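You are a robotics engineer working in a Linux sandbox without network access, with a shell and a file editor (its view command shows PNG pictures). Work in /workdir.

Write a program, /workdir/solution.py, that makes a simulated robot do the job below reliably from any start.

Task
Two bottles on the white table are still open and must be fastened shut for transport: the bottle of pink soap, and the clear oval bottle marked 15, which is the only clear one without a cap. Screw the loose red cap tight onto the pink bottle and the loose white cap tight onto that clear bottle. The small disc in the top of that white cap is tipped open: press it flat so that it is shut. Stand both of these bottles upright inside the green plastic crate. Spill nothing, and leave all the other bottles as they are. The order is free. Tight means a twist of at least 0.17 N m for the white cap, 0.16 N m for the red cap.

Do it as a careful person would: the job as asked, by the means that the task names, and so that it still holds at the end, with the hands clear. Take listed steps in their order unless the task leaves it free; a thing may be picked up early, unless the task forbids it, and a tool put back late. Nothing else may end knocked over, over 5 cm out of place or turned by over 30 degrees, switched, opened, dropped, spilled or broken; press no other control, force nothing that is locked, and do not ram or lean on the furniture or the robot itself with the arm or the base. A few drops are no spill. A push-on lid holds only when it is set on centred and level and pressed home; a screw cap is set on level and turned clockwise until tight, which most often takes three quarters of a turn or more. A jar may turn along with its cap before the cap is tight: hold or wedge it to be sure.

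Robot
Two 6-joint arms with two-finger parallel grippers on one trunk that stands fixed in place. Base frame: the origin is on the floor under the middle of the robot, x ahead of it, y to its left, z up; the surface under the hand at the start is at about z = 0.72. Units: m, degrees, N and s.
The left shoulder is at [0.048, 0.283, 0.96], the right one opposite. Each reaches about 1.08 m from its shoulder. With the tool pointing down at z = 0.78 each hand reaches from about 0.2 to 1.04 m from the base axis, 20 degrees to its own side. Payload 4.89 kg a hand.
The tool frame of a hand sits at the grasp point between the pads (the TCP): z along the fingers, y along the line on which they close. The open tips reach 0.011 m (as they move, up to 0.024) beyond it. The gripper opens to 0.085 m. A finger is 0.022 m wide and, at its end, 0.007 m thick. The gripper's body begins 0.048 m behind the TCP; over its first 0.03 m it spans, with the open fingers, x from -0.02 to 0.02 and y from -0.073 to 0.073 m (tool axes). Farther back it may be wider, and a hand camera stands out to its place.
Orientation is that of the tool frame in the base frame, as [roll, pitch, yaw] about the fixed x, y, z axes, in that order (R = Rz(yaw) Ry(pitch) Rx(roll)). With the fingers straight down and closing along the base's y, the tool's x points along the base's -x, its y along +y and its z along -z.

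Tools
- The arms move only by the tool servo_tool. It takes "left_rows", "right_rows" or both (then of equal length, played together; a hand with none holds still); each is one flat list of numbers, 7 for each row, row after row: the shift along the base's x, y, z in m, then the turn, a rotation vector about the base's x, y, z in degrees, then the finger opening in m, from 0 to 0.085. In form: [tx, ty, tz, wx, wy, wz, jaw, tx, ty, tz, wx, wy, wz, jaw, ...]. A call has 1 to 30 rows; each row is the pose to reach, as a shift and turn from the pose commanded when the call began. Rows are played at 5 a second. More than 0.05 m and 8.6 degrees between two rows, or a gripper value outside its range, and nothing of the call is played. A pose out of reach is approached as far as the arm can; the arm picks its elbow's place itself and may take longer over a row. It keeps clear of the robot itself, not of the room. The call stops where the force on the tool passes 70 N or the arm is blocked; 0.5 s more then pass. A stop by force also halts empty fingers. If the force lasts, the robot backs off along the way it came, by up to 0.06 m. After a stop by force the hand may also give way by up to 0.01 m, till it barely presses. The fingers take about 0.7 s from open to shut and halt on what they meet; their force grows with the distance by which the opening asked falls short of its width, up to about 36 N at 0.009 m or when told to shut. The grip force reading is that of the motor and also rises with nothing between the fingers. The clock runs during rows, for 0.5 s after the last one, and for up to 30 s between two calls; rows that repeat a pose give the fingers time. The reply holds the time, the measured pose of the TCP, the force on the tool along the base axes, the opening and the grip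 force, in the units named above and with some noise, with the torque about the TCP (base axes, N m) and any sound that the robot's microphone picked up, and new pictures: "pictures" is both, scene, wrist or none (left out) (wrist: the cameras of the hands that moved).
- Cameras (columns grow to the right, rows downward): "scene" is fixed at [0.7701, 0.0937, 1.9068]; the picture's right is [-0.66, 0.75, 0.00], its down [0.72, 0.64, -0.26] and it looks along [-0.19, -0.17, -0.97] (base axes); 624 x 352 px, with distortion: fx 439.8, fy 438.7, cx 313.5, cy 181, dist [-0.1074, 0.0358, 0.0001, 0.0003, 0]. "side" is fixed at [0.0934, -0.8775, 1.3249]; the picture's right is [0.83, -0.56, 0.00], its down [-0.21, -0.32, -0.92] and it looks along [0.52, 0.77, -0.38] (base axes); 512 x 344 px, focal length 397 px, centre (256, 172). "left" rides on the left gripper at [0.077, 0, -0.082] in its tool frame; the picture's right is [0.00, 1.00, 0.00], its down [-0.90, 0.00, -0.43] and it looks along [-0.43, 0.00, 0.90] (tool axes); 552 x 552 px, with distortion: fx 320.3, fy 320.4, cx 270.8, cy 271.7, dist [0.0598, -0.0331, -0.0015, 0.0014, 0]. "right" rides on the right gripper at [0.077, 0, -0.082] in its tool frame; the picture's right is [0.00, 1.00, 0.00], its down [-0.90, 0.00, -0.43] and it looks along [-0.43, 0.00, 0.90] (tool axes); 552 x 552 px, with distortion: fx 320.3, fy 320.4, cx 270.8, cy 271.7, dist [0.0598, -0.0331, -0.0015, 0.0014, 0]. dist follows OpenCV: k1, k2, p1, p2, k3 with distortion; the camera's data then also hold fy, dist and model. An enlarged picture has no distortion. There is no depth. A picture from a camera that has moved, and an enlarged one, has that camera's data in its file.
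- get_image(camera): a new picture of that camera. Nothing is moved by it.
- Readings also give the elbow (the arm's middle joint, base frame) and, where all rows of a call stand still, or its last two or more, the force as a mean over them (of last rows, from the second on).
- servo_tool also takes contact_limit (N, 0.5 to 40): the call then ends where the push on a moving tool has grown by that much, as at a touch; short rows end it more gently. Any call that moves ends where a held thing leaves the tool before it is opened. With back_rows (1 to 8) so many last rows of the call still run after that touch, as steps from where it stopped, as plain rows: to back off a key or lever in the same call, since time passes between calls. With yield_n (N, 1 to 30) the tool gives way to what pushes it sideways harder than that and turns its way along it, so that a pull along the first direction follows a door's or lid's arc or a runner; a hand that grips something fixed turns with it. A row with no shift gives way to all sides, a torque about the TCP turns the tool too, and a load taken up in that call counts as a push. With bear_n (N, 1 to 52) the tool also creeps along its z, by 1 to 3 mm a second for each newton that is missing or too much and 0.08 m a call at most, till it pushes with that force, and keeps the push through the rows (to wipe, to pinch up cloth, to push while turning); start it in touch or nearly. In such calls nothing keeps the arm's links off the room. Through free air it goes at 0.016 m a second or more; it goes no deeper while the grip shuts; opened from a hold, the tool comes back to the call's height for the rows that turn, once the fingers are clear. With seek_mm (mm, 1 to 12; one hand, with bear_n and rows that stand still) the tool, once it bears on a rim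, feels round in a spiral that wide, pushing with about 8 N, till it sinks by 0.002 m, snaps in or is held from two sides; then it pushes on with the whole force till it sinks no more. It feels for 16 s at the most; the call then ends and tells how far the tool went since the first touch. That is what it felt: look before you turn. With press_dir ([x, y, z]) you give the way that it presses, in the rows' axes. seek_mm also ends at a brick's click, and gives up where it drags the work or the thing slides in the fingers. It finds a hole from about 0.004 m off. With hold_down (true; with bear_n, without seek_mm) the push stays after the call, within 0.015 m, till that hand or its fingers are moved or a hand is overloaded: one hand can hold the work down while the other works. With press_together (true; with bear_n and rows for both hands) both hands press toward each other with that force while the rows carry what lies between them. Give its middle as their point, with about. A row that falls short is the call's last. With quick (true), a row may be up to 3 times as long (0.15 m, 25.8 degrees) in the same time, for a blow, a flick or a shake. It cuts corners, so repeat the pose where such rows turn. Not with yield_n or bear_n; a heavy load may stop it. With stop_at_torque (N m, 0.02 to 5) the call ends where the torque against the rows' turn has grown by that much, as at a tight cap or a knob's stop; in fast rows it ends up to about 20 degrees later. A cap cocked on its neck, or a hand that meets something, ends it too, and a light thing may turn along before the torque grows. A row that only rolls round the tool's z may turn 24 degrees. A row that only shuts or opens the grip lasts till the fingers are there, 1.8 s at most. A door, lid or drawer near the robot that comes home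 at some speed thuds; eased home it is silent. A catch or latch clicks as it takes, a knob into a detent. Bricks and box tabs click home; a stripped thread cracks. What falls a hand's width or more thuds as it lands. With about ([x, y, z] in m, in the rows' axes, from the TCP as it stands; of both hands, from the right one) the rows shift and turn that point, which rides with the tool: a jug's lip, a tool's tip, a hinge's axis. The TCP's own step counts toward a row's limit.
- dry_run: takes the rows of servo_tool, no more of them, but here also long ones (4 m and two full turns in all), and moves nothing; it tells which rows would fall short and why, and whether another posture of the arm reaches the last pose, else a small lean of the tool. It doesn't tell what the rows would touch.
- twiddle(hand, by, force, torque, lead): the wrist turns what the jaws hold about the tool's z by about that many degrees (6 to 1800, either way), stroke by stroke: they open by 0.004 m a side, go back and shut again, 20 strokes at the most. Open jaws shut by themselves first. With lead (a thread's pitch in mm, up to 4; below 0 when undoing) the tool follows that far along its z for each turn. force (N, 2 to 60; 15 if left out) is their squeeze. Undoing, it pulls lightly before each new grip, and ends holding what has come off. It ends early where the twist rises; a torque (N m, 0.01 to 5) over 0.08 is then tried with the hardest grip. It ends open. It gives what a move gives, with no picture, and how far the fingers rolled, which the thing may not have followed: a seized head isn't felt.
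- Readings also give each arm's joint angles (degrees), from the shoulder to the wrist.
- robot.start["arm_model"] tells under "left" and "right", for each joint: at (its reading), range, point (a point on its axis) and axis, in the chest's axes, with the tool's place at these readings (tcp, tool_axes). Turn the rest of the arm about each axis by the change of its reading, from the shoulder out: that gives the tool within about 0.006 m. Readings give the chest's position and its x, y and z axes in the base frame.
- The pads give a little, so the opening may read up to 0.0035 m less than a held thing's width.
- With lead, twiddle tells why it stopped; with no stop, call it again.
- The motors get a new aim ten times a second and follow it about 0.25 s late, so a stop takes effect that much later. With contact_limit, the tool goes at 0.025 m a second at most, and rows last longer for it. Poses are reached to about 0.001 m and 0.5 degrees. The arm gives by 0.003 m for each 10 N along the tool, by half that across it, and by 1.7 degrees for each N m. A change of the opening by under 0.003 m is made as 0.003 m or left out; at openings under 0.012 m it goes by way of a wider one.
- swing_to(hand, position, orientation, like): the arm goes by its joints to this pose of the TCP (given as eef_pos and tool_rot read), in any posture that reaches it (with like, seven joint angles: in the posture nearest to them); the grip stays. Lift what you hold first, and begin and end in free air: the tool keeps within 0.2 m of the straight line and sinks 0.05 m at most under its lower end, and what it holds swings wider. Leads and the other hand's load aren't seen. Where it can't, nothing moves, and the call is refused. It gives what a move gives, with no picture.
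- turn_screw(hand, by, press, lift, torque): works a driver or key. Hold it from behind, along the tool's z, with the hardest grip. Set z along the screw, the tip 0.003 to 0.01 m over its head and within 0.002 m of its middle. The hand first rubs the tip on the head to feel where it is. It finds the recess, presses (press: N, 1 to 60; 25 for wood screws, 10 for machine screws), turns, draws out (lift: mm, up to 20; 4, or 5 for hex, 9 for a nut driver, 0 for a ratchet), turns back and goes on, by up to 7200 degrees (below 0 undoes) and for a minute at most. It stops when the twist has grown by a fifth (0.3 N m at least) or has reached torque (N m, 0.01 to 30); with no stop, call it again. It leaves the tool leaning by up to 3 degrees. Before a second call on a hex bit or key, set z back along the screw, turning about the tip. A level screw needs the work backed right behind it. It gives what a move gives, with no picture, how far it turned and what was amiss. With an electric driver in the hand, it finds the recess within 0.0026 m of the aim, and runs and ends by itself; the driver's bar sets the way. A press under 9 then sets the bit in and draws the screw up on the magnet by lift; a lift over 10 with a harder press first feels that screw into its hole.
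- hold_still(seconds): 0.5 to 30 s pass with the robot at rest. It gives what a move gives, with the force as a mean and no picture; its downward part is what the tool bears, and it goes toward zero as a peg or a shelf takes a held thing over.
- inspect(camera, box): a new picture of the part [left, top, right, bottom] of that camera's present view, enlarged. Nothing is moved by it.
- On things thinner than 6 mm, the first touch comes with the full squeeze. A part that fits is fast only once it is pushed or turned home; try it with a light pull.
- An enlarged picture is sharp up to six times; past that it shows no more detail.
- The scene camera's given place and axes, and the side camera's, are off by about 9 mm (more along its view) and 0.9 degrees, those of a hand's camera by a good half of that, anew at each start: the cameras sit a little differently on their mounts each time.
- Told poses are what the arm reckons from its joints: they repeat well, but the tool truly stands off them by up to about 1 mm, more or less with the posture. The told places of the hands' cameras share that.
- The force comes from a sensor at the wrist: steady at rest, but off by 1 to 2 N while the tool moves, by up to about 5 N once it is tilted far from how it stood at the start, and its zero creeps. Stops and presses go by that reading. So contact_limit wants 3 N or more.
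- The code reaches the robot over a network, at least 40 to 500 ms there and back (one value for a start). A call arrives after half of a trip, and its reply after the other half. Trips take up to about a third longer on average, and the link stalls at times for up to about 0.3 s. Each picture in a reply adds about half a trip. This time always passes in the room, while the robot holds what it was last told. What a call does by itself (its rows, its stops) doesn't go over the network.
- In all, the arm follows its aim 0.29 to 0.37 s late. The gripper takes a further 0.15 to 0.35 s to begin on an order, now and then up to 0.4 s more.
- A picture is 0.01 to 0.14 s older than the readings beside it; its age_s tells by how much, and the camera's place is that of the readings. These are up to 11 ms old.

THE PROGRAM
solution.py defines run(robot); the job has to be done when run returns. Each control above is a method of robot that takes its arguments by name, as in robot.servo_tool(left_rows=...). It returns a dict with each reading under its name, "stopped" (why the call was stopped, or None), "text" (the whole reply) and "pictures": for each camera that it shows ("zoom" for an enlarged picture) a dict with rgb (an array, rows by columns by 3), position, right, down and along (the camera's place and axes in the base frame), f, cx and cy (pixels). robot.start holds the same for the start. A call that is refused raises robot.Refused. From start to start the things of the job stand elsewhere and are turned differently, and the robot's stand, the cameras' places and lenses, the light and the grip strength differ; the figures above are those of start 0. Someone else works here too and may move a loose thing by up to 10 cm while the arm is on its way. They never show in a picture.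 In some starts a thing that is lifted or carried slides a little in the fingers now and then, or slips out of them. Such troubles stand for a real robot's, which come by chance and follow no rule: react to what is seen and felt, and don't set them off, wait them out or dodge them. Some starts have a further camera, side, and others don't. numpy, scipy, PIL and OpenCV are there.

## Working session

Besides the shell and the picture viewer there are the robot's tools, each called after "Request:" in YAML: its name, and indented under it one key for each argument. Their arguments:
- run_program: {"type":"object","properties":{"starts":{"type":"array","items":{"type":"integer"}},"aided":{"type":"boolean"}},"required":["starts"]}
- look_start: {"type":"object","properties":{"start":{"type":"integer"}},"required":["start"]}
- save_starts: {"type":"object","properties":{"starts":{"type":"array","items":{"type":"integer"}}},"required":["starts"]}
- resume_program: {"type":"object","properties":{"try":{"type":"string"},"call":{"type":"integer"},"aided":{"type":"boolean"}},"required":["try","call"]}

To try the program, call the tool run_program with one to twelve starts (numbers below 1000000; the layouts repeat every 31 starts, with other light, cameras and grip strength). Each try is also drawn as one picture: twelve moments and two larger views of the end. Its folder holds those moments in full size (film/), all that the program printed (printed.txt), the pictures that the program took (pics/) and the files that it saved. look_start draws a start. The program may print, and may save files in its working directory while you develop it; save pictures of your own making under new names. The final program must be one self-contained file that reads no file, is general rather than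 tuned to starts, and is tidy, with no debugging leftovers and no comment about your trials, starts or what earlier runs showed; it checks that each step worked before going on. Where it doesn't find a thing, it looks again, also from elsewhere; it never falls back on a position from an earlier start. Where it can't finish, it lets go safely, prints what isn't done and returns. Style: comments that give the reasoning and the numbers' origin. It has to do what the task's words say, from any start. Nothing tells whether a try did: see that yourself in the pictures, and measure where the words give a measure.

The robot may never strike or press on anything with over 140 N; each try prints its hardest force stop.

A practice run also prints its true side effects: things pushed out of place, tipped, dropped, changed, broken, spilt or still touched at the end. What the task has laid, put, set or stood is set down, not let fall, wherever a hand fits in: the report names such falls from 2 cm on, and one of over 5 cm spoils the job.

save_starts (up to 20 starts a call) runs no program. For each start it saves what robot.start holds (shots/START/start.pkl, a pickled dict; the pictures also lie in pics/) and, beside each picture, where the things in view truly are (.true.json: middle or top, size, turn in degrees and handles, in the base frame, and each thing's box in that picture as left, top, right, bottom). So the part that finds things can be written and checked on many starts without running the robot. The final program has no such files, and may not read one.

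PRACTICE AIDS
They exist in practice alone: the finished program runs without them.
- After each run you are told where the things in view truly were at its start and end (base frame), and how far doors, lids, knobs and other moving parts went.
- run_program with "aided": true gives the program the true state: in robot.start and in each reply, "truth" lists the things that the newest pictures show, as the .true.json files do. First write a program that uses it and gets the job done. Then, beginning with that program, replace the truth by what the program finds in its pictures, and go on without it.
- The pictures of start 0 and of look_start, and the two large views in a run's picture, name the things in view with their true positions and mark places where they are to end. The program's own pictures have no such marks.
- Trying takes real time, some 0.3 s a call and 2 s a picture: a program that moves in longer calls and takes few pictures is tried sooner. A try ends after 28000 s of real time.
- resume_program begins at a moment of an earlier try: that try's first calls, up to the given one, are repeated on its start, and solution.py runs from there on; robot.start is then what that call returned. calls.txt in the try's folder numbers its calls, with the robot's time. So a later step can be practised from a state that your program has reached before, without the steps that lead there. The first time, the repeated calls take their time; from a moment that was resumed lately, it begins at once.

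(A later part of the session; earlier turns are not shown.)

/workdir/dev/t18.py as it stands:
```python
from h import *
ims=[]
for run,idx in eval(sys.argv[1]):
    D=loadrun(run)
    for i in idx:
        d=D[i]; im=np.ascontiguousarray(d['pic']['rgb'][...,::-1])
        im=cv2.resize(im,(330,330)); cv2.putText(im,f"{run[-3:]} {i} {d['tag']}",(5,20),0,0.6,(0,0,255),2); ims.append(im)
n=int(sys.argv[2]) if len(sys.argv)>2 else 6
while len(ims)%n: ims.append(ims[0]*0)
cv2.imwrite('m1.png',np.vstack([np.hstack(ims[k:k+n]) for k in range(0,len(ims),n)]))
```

View /workdir/runs/022_start3/film.png

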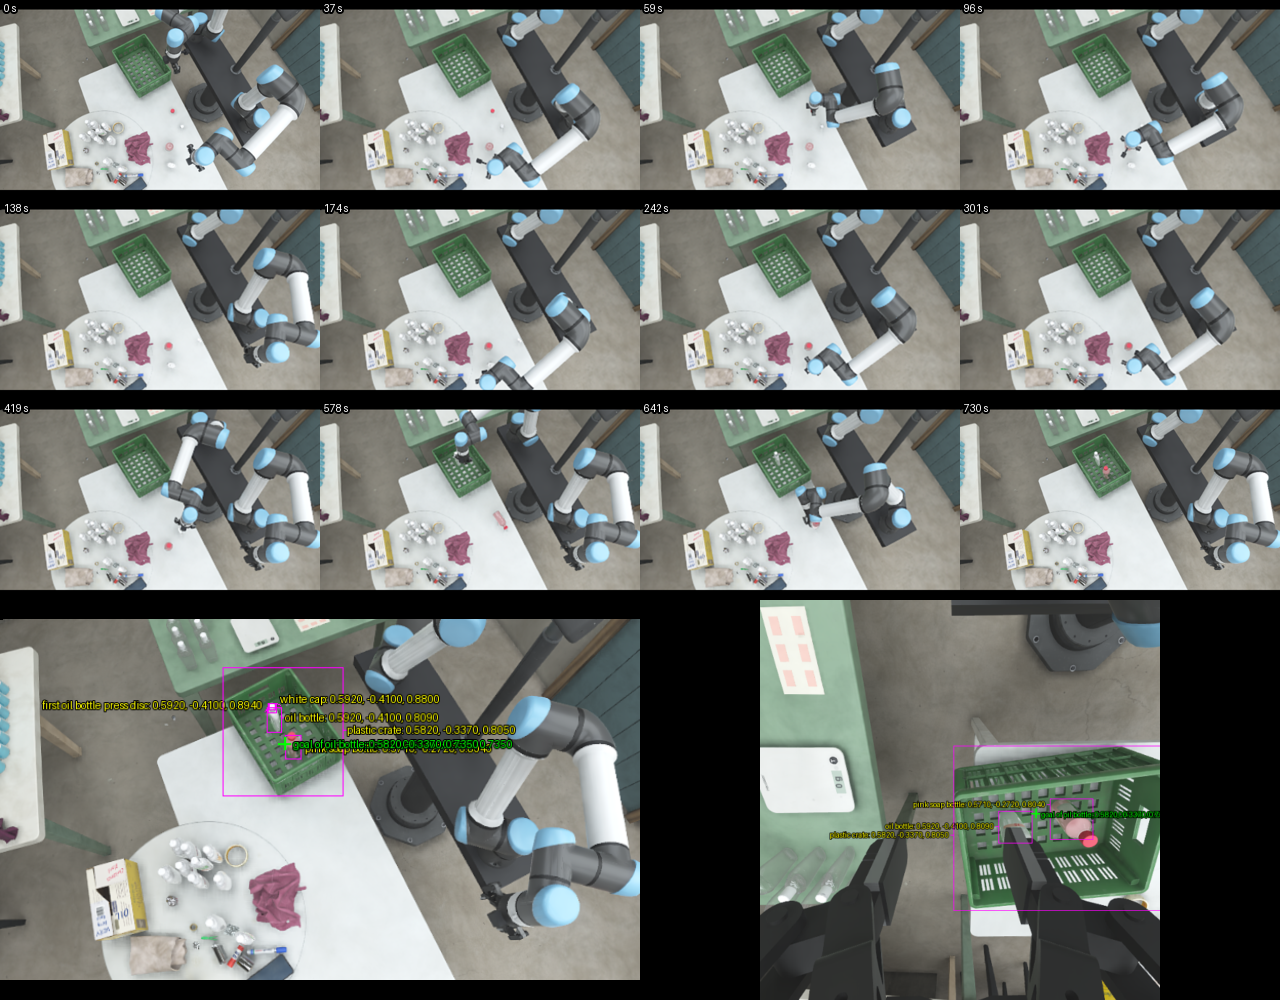

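```bash
cd /workdir; for s in 0 10 17; do echo == $s; awk '/FORCED/{n++} n>=('$s'==17?2:1)' runs/022_start$s/log.txt | cut -c1-150 | grep -v "pic \|glance\|bare" | head -24; done; echo == 11; awk '/FORCED/{n++} n' runs/022_start11/log.txt | cut -c1-150 | grep -v "overview\|bare\|pink\|oval" | head -90; echo == 8; grep -n "weight\|TROUBLE" runs/022_start8/log.txt | cut -c1-150; grep -B12 "weight pink" runs/022_start8/trace.txt | head -14 | cut -c1-220
```

```text
== 0
  78.2 FORCED DROP red cap 2 6
  82.5 TROUBLE forced drop [  0.6754   0.0574   0.9596 -19.7003   0.1   ] [ 0.3497 -0.5498  1.1998  0.     -0.    ]
  97.7 crate 0.85 [ 0.675 -0.274  0.72 ] 21.0
  97.7 candidate pink bottle [0.6752 0.0572 0.72  ] [0. 0. 1.]
 110.3 circle 0.8045433 [ 0.0115  0.0042 -0.3464] [0. 0. 1.]
 110.3 likely red cap 0.39
 110.3 candidate red cap [ 0.537  -0.1604  0.7351] [-0.97  0.26  0.  ]
 119.8 circle 0.5265565 [-0.0872 -0.0244 -0.3484] [-0.9827  0.1851  0.    ]
 119.8 cap axis [ 0.9827 -0.1851 -0.    ]
 119.8 candidate oval bottle [0.4421 0.269  0.72  ] [0. 0. 1.]
 129.3 circle 0.569092 [0.1137 0.0505 0.35  ] [0. 0. 1.]
 129.3 candidate white cap [0.4991 0.2214 0.72  ] [0. 0. 1.]
 137.9 circle 0.7352185 [0.0272 0.0313 0.1545] [0. 0. 1.]
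 137.9 cap axis [0. 0. 1.]
 137.9 crate 0.84 [ 0.675 -0.274  0.72 ] 21.0
 137.9 TROUBLE there is no room to stand the red cap up [  0.4993   0.223    0.9698 111.3003   0.1   ] [ 0.3497 -0.5498  1.1998  0.     -0.    ]
 154.2 crate 0.79 [ 0.675 -0.274  0.72 ] 20.0
 154.2 candidate pink bottle [0.6752 0.0573 0.72  ] [0. 0. 1.]
 165.8 circle 0.80525833 [ 0.0042  0.0354 -0.4201] [0. 0. 1.]
 165.8 candidate red cap [ 0.5168 -0.1566  0.7351] [ 0.98 -0.19 -0.  ]
 176.0 circle 0.4766676 [0.0295 0.1042 0.5756] [ 0.9827 -0.1851 -0.    ]
 176.0 cap axis [ 0.9848 -0.1736 -0.    ]
 176.0 candidate oval bottle [0.4422 0.269  0.72  ] [0. 0. 1.]
 185.5 circle 0.58075136 [0.1136 0.0492 0.3502] [0. 0. 1.]
== 10
  60.6 FORCED DROP red cap 2 5
  64.5 TROUBLE forced drop [  0.5882   0.0631   0.9596 -21.9997  -0.1   ] [ 0.3497 -0.55    1.1999  0.     -0.    ]
  77.5 crate 0.88 [ 0.591 -0.304  0.72 ] 164.0
  77.5 candidate pink bottle [0.5882 0.0633 0.72  ] [0. 0. 1.]
  88.6 circle 0.77185637 [ 0.007  -0.0614 -0.1989] [0. 0. 1.]
  88.6 likely red cap 0.55
  88.6 candidate red cap [ 0.564 -0.11   0.72 ] [0. 0. 1.]
  97.1 likely red cap 0.43
  97.1 likely red cap 0.42
  97.1 likely red cap 0.42
  97.1 likely red cap 0.42
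  97.1 likely red cap 0.4
  97.1 likely red cap 0.39
  97.1 likely red cap 0.39
  97.1 likely red cap 0.38
  97.1 likely red cap 0.38
  97.1 likely red cap 0.37
  97.1 likely red cap 0.37
  97.1 likely red cap 0.37
  97.1 likely red cap 0.35
  97.1 likely red cap 0.35
  97.1 likely red cap 0.29
  97.1 likely red cap 0.29
  97.1 likely red cap 0.29
== 17
 539.7 FORCED DROP pink bottle 14 20
 546.5 TROUBLE forced drop [0.3497 0.5497 1.1993 0.1    0.5   ] [ 0.7187 -0.304   1.08   40.3     0.    ]
 567.7 crate 0.73 [ 0.656 -0.279  0.72 ] 163.0
 567.7 candidate pink bottle [ 0.7185 -0.3042  0.732 ] [ 0. -0.  1.]
 582.7 likely pink bottle 0.27
 582.7 candidate pink bottle [ 0.6362 -0.1991  0.7604] [-0.87  0.5   0.  ]
 595.6 circle 0.5356795 [0.034  0.1513 0.1926] [-0.9221  0.3866  0.0159]
 595.6 candidate oval bottle [ 0.5841 -0.2622  0.732 ] [-0. -0.  1.]
 603.8 circle 0.48427913 [ 0.0251  0.0572 -0.4767] [-0. -0.  1.]
 603.8 disc [0.96 0.98 0.91]
 603.8 crate 0.73 [ 0.656 -0.279  0.72 ] 163.0
 603.8 TROUBLE there is no room to stand the pink bottle up [ 0.3512  0.5505  1.2004 -0.1009  0.5   ] [  0.5842  -0.2624   0.9698 122.5986   0.1   ]
 626.8 crate 0.76 [ 0.651 -0.284  0.72 ] 163.0
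 626.8 candidate pink bottle [ 0.6466 -0.1874  0.7602] [-0.92  0.39  0.02]
 645.8 circle 0.47232231 [-0.1991  0.0164 -0.0454] [-0.9264  0.3764 -0.0134]
 645.8 candidate oval bottle [ 0.584  -0.2623  0.732 ] [0. 0. 1.]
 653.7 circle 0.49954328 [ 0.0296  0.0602 -0.476 ] [0. 0. 1.]
 653.7 disc [0.96 0.99 0.94]
 653.7 crate 0.76 [ 0.651 -0.284  0.72 ] 163.0
 653.7 TROUBLE there is no room to stand the pink bottle up [ 0.3508  0.55    1.1997 -0.0007  0.4   ] [  0.5835  -0.2621   0.9703 122.4939   0.5001]
 678.7 crate 0.81 [ 0.651 -0.284  0.72 ] 163.0
 678.7 candidate pink bottle [ 0.6472 -0.1874  0.7616] [-0.93  0.38 -0.01]
 697.8 circle 0.5160067 [-0.8719  0.391  -1.3912] [-0.9217  0.3858  0.0392]
 697.8 candidate oval bottle [ 0.5842 -0.2622  0.732 ] [0. 0. 1.]
== 11
 179.6 FORCED DROP white cap 3 7
 184.8 TROUBLE forced drop [ 0.5894  0.3326  0.9593  4.8    -0.    ] [ 0.3497 -0.5499  1.2001  0.      0.    ]
 199.7 crate 0.85 [ 0.641 -0.294  0.72 ] 82.0
 213.7 circle 0.65510285 [ 0.0284 -0.1131 -0.7457] [0. 0. 1.]
 224.4 circle 0.5686264 [0.0403 0.0895 0.219 ] [0. 0. 1.]
 224.4 likely white cap 0.5
 224.4 candidate white cap [0.3789 0.638  0.7329] [ 1. -0.  0.]
 233.1 pic 38 circle
 236.5 pic 39 circle
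 239.9 pic 40 circle
 239.9 circle 0.1793152 [-0.0175  0.1318  0.384 ] [ 0.9315 -0.3638  0.    ]
 239.9 likely white cap 0.46
 239.9 candidate white cap [0.4287 0.6334 0.7329] [-0.97 -0.26  0.  ]
 242.5 pic 41 circle
 245.8 pic 42 circle
 249.3 pic 43 circle
 249.3 circle 0.26327017 [ 0.0135  1.4134 -1.7065] [-0.9986  0.0523  0.    ]
 249.3 likely white cap 0.45
 249.3 likely white cap 0.45
 249.3 candidate white cap [ 0.4887 -0.2974  0.7329] [-0.97  0.26  0.  ]
 255.9 pic 44 circle
 259.3 pic 45 circle
 262.8 pic 46 circle
 262.8 circle 0.14532027 [-0.2776 -1.401  -1.1223] [-0.9992  0.0407  0.    ]
 262.8 likely white cap 0.44
 262.8 candidate white cap [0.712 0.318 0.72 ] [0. 0. 1.]
 268.0 glance left white cap 0.27 [ 5.9 -1.2  3.1] 7.0
 268.0 glance left white cap 0.27 [ 5.6 -1.6  1.1] 7.0
 268.0 glance left white cap 0.27 [ 5.6 -1.5  2.1] 7.0
 274.6 glance left white cap 0.25 [-7.8 -7.2  2.7] 0.4
 274.6 glance left white cap 0.24 [-6.9 -7.6 -0.5] 0.4
 274.6 glance left white cap 0.24 [-7.8 -7.2  2.7] 0.4
 274.6 likely white cap 0.43
 274.6 likely white cap 0.42
 274.6 likely white cap 0.42
 274.6 candidate white cap [ 0.4549 -0.35    0.7329] [ 1. -0.  0.]
 284.4 pic 53 circle
 287.9 pic 54 circle
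 291.4 pic 55 circle
 291.4 circle 0.13353613 [ 0.1218  0.5056 -0.2696] [ 0.9894 -0.1449  0.    ]
 291.4 likely white cap 0.42
 291.4 TROUBLE the white cap was not found [   0.4688   -0.3498    0.9699 -173.       -0.2   ] [ 0.3496 -0.5497  1.1997  0.      0.    ]
 311.9 crate 0.85 [ 0.646 -0.289  0.72 ] 83.0
 324.8 circle 0.67695737 [ 0.0109 -0.0553 -1.2392] [0. 0. 1.]
 335.0 circle 0.570456 [0.0031 0.0158 0.6931] [0. 0. 1.]
 335.0 likely white cap 0.53
 335.0 candidate white cap [0.712 0.318 0.72 ] [0. 0. 1.]
 342.3 glance left white cap 0.25 [ 3.7 -9.3 -0.3] 7.0
 342.3 glance left white cap 0.23 [ 4.2 -9.8  0.3] 7.0
 342.3 glance left white cap 0.23 [ 4.2 -9.9  0.9] 7.0
 342.3 likely white cap 0.43
 342.3 candidate white cap [0.4252 0.578  0.7329] [-1.  0.  0.]
 348.0 pic 69 circle
 352.4 pic 70 circle
 355.8 pic 71 circle
 355.8 circle 0.23490262 [ 0.2213  4.294  -3.0859] [-0.9983  0.0581  0.    ]
 355.8 likely white cap 0.39
 355.8 likely white cap 0.38
 355.8 candidate white cap [0.7247 0.3186 0.7329] [-0.97  0.26  0.  ]
 360.8 pic 72 circle
 365.2 pic 73 circle
 368.6 pic 74 circle
 368.6 circle 0.38515744 [-0.4551 -0.3347 -1.2783] [-0.8225  0.5688  0.    ]
 368.6 cap axis [-0.829   0.5592  0.    ]
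 368.6 crate 0.85 [ 0.646 -0.289  0.72 ] 83.0
 368.6 turn white cap [-0.829   0.5592  0.    ] [  0.714    0.3103   0.7522 146.       0.    ] [ 0.72    0.31    0.7522 56.     -0.    ]
 375.5 glance left white cap 0.38 [ 2.9  2.7 -4.5] 1.0
 393.8 touch down True [ 0.  -0.   0.9]
 411.3 pic 76 circle
 414.7 pic 77 circle
 418.1 pic 78 circle
 418.1 circle 0.37388277 [-0.0396 -0.077   0.1894] [ 0.5659  0.8245 -0.0017]
 418.1 cap axis [-0.5659 -0.8245  0.0017]
 418.1 turn white cap [-0.5659 -0.8245  0.0017] [ 0.7067  0.2927  0.7497 55.5335 30.    ] [  0.7295   0.3238   0.7444  55.5335 -59.9001]
 424.4 glance left white cap 0.33 [-1.4 -5.4 -2.8] 1.0
 447.6 touch down True [-0.6 -0.3  8.8]
 468.2 glance left white cap 0.18 [12.4 10.5 -2.6] 8.0
 468.2 glance left white cap 0.19 [13.6 10.  -0.5] 8.0
 468.2 glance left white cap 0.2 [13.9  9.9 -1.4] 8.0
 468.2 TROUBLE the white cap is not where it was [   0.7165    0.3065    0.9695 -118.1997    0.2   ] [ 0.3497 -0.5498  1.1997  0.      0.    ]
 488.4 crate 0.8 [ 0.641 -0.289  0.72 ] 83.0
 503.3 circle 0.6674401 [-0.001   0.0014 -0.3467] [0. 0. 1.]
 513.9 circle 0.56057715 [0.0418 0.0974 0.5658] [0. 0. 1.]
 513.9 candidate white cap [0.7169 0.307  0.72  ] [-0.  0.  1.]
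 517.8 glance left white cap 0.21 [11.8  0.4  0.8] 7.0
 517.8 glance left white cap 0.23 [11.7  0.   2. ] 7.0
 517.8 glance left white cap 0.2 [11.9  1.5  3.5] 7.0
 517.8 likely white cap 0.58
 517.8 candidate white cap [ 0.824  -0.1449  0.7329] [ 0. -1.  0.]
 517.8 likely white cap 0.53
== 8
65: 250.9 weight oval bottle 2.3
87: 408.1 weight oval bottle 1.9
89: 419.0 TROUBLE forced drop [0.35   0.5503 1.1999 0.001  0.3   ] [ 0.4745 -0.2302  1.0917 54.      0.2   ]
128: 590.7 weight oval bottle 2.1
133: 633.4 weight pink bottle 0.0
134: 633.4 TROUBLE the pink bottle did not come up with its cap [ 0.5349  0.2846  0.888  -0.5     0.2   ] [ 0.3501 -0.5493  1.1999  0.4002 -0.1   ]
135: 635.1 TROUBLE the left arm stopped in row 3 (left hand): the held thing left the tool; the commanded pose is now the measured one [ 0.535   0.284
165: 770.4 weight pink bottle 2.8
176: 862.2 weight pink bottle 2.9
177: 864.0 TROUBLE the right arm stopped in row 5 (right hand): the held thing left the tool; the commanded pose is now the measured one [0.3499 0.55 
214:1013.0 weight pink bottle 3.1
220:1056.2 weight pink bottle 2.7
###  613.9 station [0.52 0.24 0.72] -90.0 0.0
#306 617.9 left n9 [0.1844, -0.2652, -0.2398, 0.3003, 0.1996, -0.1595, 0.085] {} -> [0.535, 0.2857, 0.9598] [179.9, 0.3, -180.0] F[-0.4, -0.1, -0.8] T[0.01, -0.05, -0.02] w0.0847 []
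#307 619.6 left n3 [0.0, 0.0, 0.0, 0.0, 0.0, 0.0, 0.085] {} -> [0.535, 0.2857, 0.9597] [179.9, 0.3, -180.0] F[-0.4, -0.1, -0.3] T[0.02, -0.07, -0.02] w0.0847 []
#308 621.7 left n2 [0.0, 0.0, 0.0, 0.0, 0.0, 0.0, 0.05] {} -> [0.535, 0.2857, 0.9597] [179.9, 0.3, -180.0] F[-0.5, -0.1, -0.4] T[0.02, -0.06, -0.02] w0.05 []
#309 623.0 left n1 [-0.0003, -0.0011, -0.0212, -0.0996, 0.3001, -0.1603, 0.05] {} -> [0.5345, 0.285, 0.9389] [-179.8, -0.3, 179.6] F[-0.6, 0.0, 0.4] T[0.01, -0.08, -0.01] w0.05 []
#310 inspect {'camera': 'left', 'box': [188, 151, 355, 318]}
###  623.0 glance left pink bottle 0.72 [ 0.1 -0.1 -0.2] 0.2
#311 625.3 left n2 [0.0002, -0.0005, -0.0304, 0.1985, -0.301, 0.2395, 0.05] {} -> [0.5342, 0.2839, 0.9079] [179.8, 0.0, -179.9] F[-0.6, 0.0, -0.1] T[0.02, -0.08, -0.01] w0.05 []
#312 627.6 left n6 [0.0005, 0.0006, -0.0294, -0.2, 0.0001, -0.26, 0.05] {'contact_limit': 6} -> [0.5352, 0.2847, 0.8791] [180.0, 0.1, 179.5] F[0.2, 0.5, 0.0] T[-0.06, 0.04, 0.02] w0.05 []
#313 629.9 left n2 [0.0, 0.0, 0.0, 0.0, 0.0, 0.0, 0.0] {} -> [0.5352, 0.2848, 0.8793] [180.0, 0.2, 179.5] F[-0.1, 0.9, 0.4] T[-0.1, -0.01, 0.02] w0.0296 []
#314 631.6 left n3 [0.0, 0.0, 0.008, -0.0, 0.0, 0.0, 0.0] {} -> [0.5349, 0.2847, 0.8879] [180.0, 0.2, 179.5] F[0.8, -0.5, 0.2] T[0.01, 0.15, -0.02] w0.03 []
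#315 633.4 left n3 [0.0, 0.0, 0.0, 0.0, 0.0, 0.0, 0.0] {} -> [0.5349, 0.2846, 0.888] [180.0, 0.2, 179.5] F[0.6, -0.4, -0.3] T[0.07, 0.07, -0.03] w0.03 []
###  633.4 weight pink bottle 0.0
--
```

```bash
cd /workdir; python3 - <<'E'
import cv2,numpy as np,glob
ims=[]
for s in (0,10,11,17):
    im=cv2.imread(f'runs/022_start{s}/film.png'); ims.append(im[600:1000])
cv2.imwrite('dev/m1.png',np.vstack(ims))
E
```

```text
(no output)
```

View /workdir/dev/m1.png

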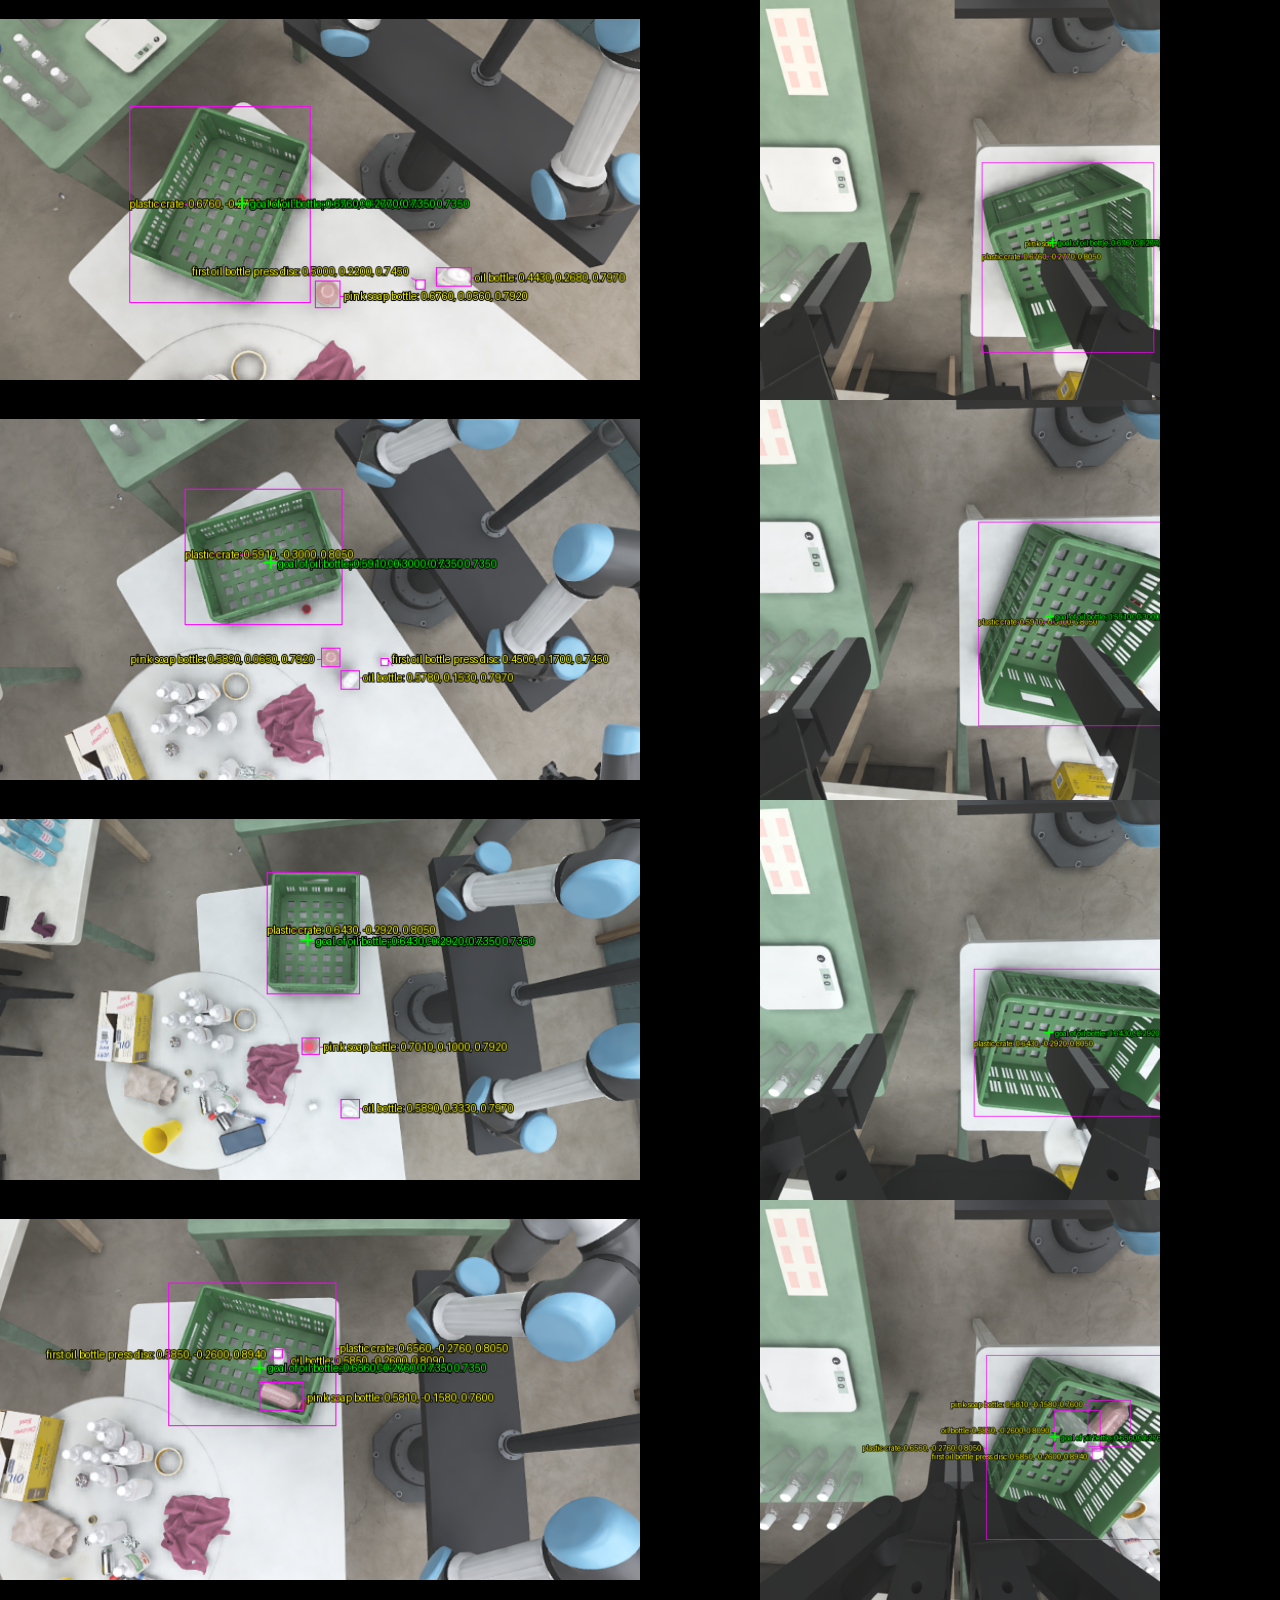

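```bash
cd /workdir; for f in runs/0*/trace.txt; do grep -H -B3 "^#[0-9].*left the tool" $f | grep -v "###" | sed -E 's/F\[.*\] T\[[^]]*\]//; s/the commanded pose.*//; s/runs\///; s/\/trace.txt//' | cut -c1-200; done | grep -v "^--" | head -90; ls runs/*/trace.txt | wc -l
```

```text
018_start113-#269 452.8 right n3 [0.0, 0.0, 0.008, 0.0, 0.0, -0.0, 0.0] {} -> [0.5644, 0.1156, 0.8871] [-180.0, 0.0, -143.7]  w0.03 []
018_start113-#270 454.3 right n3 [0.0, 0.0, 0.0, 0.0, 0.0, 0.0, 0.0] {} -> [0.5642, 0.1155, 0.8868] [-180.0, 0.0, -143.7]  w0.03 []
018_start113:#271 455.9 right n8 [0.0, 0.0, 0.1938, 0.0, 0.0, -0.0, 0.0] {} -> [0.5637, 0.1156, 0.9841] [-180.0, 0.0, -143.7]  w0.0 ['stopped in row 5 (right hand): the held thing left the tool; 
018_start117-#294 492.1 right n3 [0.0, 0.0, 0.008, -0.1652, -0.1127, 0.0, 0.0] {} -> [0.583, 0.0983, 0.8867] [179.8, -0.3, -145.7]  w0.0299 []
018_start117-#295 493.5 right n3 [0.0, 0.0, 0.0, 0.0, 0.0, 0.0, 0.0] {} -> [0.583, 0.0983, 0.8865] [179.8, -0.3, -145.7]  w0.0299 []
018_start117:#296 495.5 right n8 [0.0, 0.0, 0.1943, -0.1652, -0.1127, 0.0, 0.0] {} -> [0.5831, 0.0987, 1.0214] [-179.8, 0.0, -145.7]  w0.0 ['stopped in row 6 (right hand): the held thing left the tool
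020_start117-#110 189.2 left n7 [-0.0126, -0.0169, -0.0215, 0.0424, 0.0566, -0.1707, 0.0502] {'contact_limit': 6} -> [0.4603, 0.0839, 0.7483] [-179.8, -45.0, -126.8]  w0.0504 []
020_start117-#111 191.1 left n2 [0.0, 0.0, 0.0, 0.0, 0.0, 0.0, 0.0] {} -> [0.4603, 0.0837, 0.7473] [-179.8, -45.0, -126.9]  w0.0296 []
020_start117-#112 192.5 left n2 [0.0, 0.0, 0.04, 0.0846, 0.1134, -0.0, 0.0] {} -> [0.4603, 0.0838, 0.7881] [179.8, -45.0, -126.6]  w0.0296 []
020_start117:#113 195.8 left n12 [-0.0181, -0.0242, -0.0008, 72.1401, -54.1469, -0.2357, 0.0] {} -> [0.4425, 0.0592, 0.7874] [179.6, 45.2, -127.1]  w0.0 ['stopped in row 12 (left hand): the held thing
022_start8-#315 633.4 left n3 [0.0, 0.0, 0.0, 0.0, 0.0, 0.0, 0.0] {} -> [0.5349, 0.2846, 0.888] [180.0, 0.2, 179.5]  w0.03 []
022_start8:#316 635.1 left n3 [0.0, 0.0, 0.02, -0.0, 0.0, 0.0, 0.0] {} -> [0.535, 0.2846, 0.907] [180.0, 0.2, 179.5]  w0.0 ['stopped in row 3 (left hand): the held thing left the tool; 
022_start8-#428 860.5 right n3 [0.0, 0.0, 0.008, 0.0, 0.0, -0.0, 0.0] {} -> [0.5211, 0.2383, 0.8859] [-180.0, -0.3, -134.9]  w0.0296 []
022_start8-#429 862.2 right n3 [0.0, 0.0, 0.0, 0.0, 0.0, 0.0, 0.0] {} -> [0.5212, 0.2384, 0.8858] [-180.0, -0.3, -134.9]  w0.0296 []
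022_start8:#430 864.0 right n8 [0.0, 0.0, 0.1951, 0.0, 0.0, -0.0, 0.0] {} -> [0.5209, 0.238, 0.9911] [-180.0, -0.2, -134.9]  w0.0 ['stopped in row 5 (right hand): the held thing left the tool; 
44
```

```bash
cd /workdir/dev; grep -n "glance\|pic " ../runs/022_start10/log.txt | sed -n 20,36p | cut -c1-140; python3 t18.py "[('022_start10',[26,27,28,29,30,31]),('022_start11',[47,48,49,72,73,74]),('022_start11',[75,76,77,78,79,80]),('022_start11',[38,39,40,44,45,46])]"
```

```text
42:  70.5 pic 19 overview
43:  72.7 pic 20 overview
44:  75.5 pic 21 overview
45:  77.5 pic 22 overview
48:  83.8 glance left pink bottle 0.78 [ 0.  -0.2  0.1] 7.0
49:  86.2 glance left pink bottle 0.76 [ 0.3  0.  -1. ] 0.5
50:  88.6 glance left pink bottle 0.78 [ 0.  -0.1 -0.5] 0.3
55:  91.5 glance left red cap 0.96 [1.9 2.2 1.6] 7.0
56:  94.8 glance left red cap 0.94 [ 0.5 -0.2  0.6] 0.4
57:  97.1 glance left red cap 0.13 [ 0.1  0.1 -0.3] 0.3
58:  97.1 glance left red cap 0.13 [ 0.2  0.7 -2.2] 0.3
59:  97.1 glance left red cap 0.14 [ 0.3 -0.1  0.2] 0.3
86:  98.7 pic 31 circle
87: 101.0 pic 32 circle
88: 103.4 pic 33 circle
91: 111.3 pic 34 overview
92: 113.5 pic 35 overview
```

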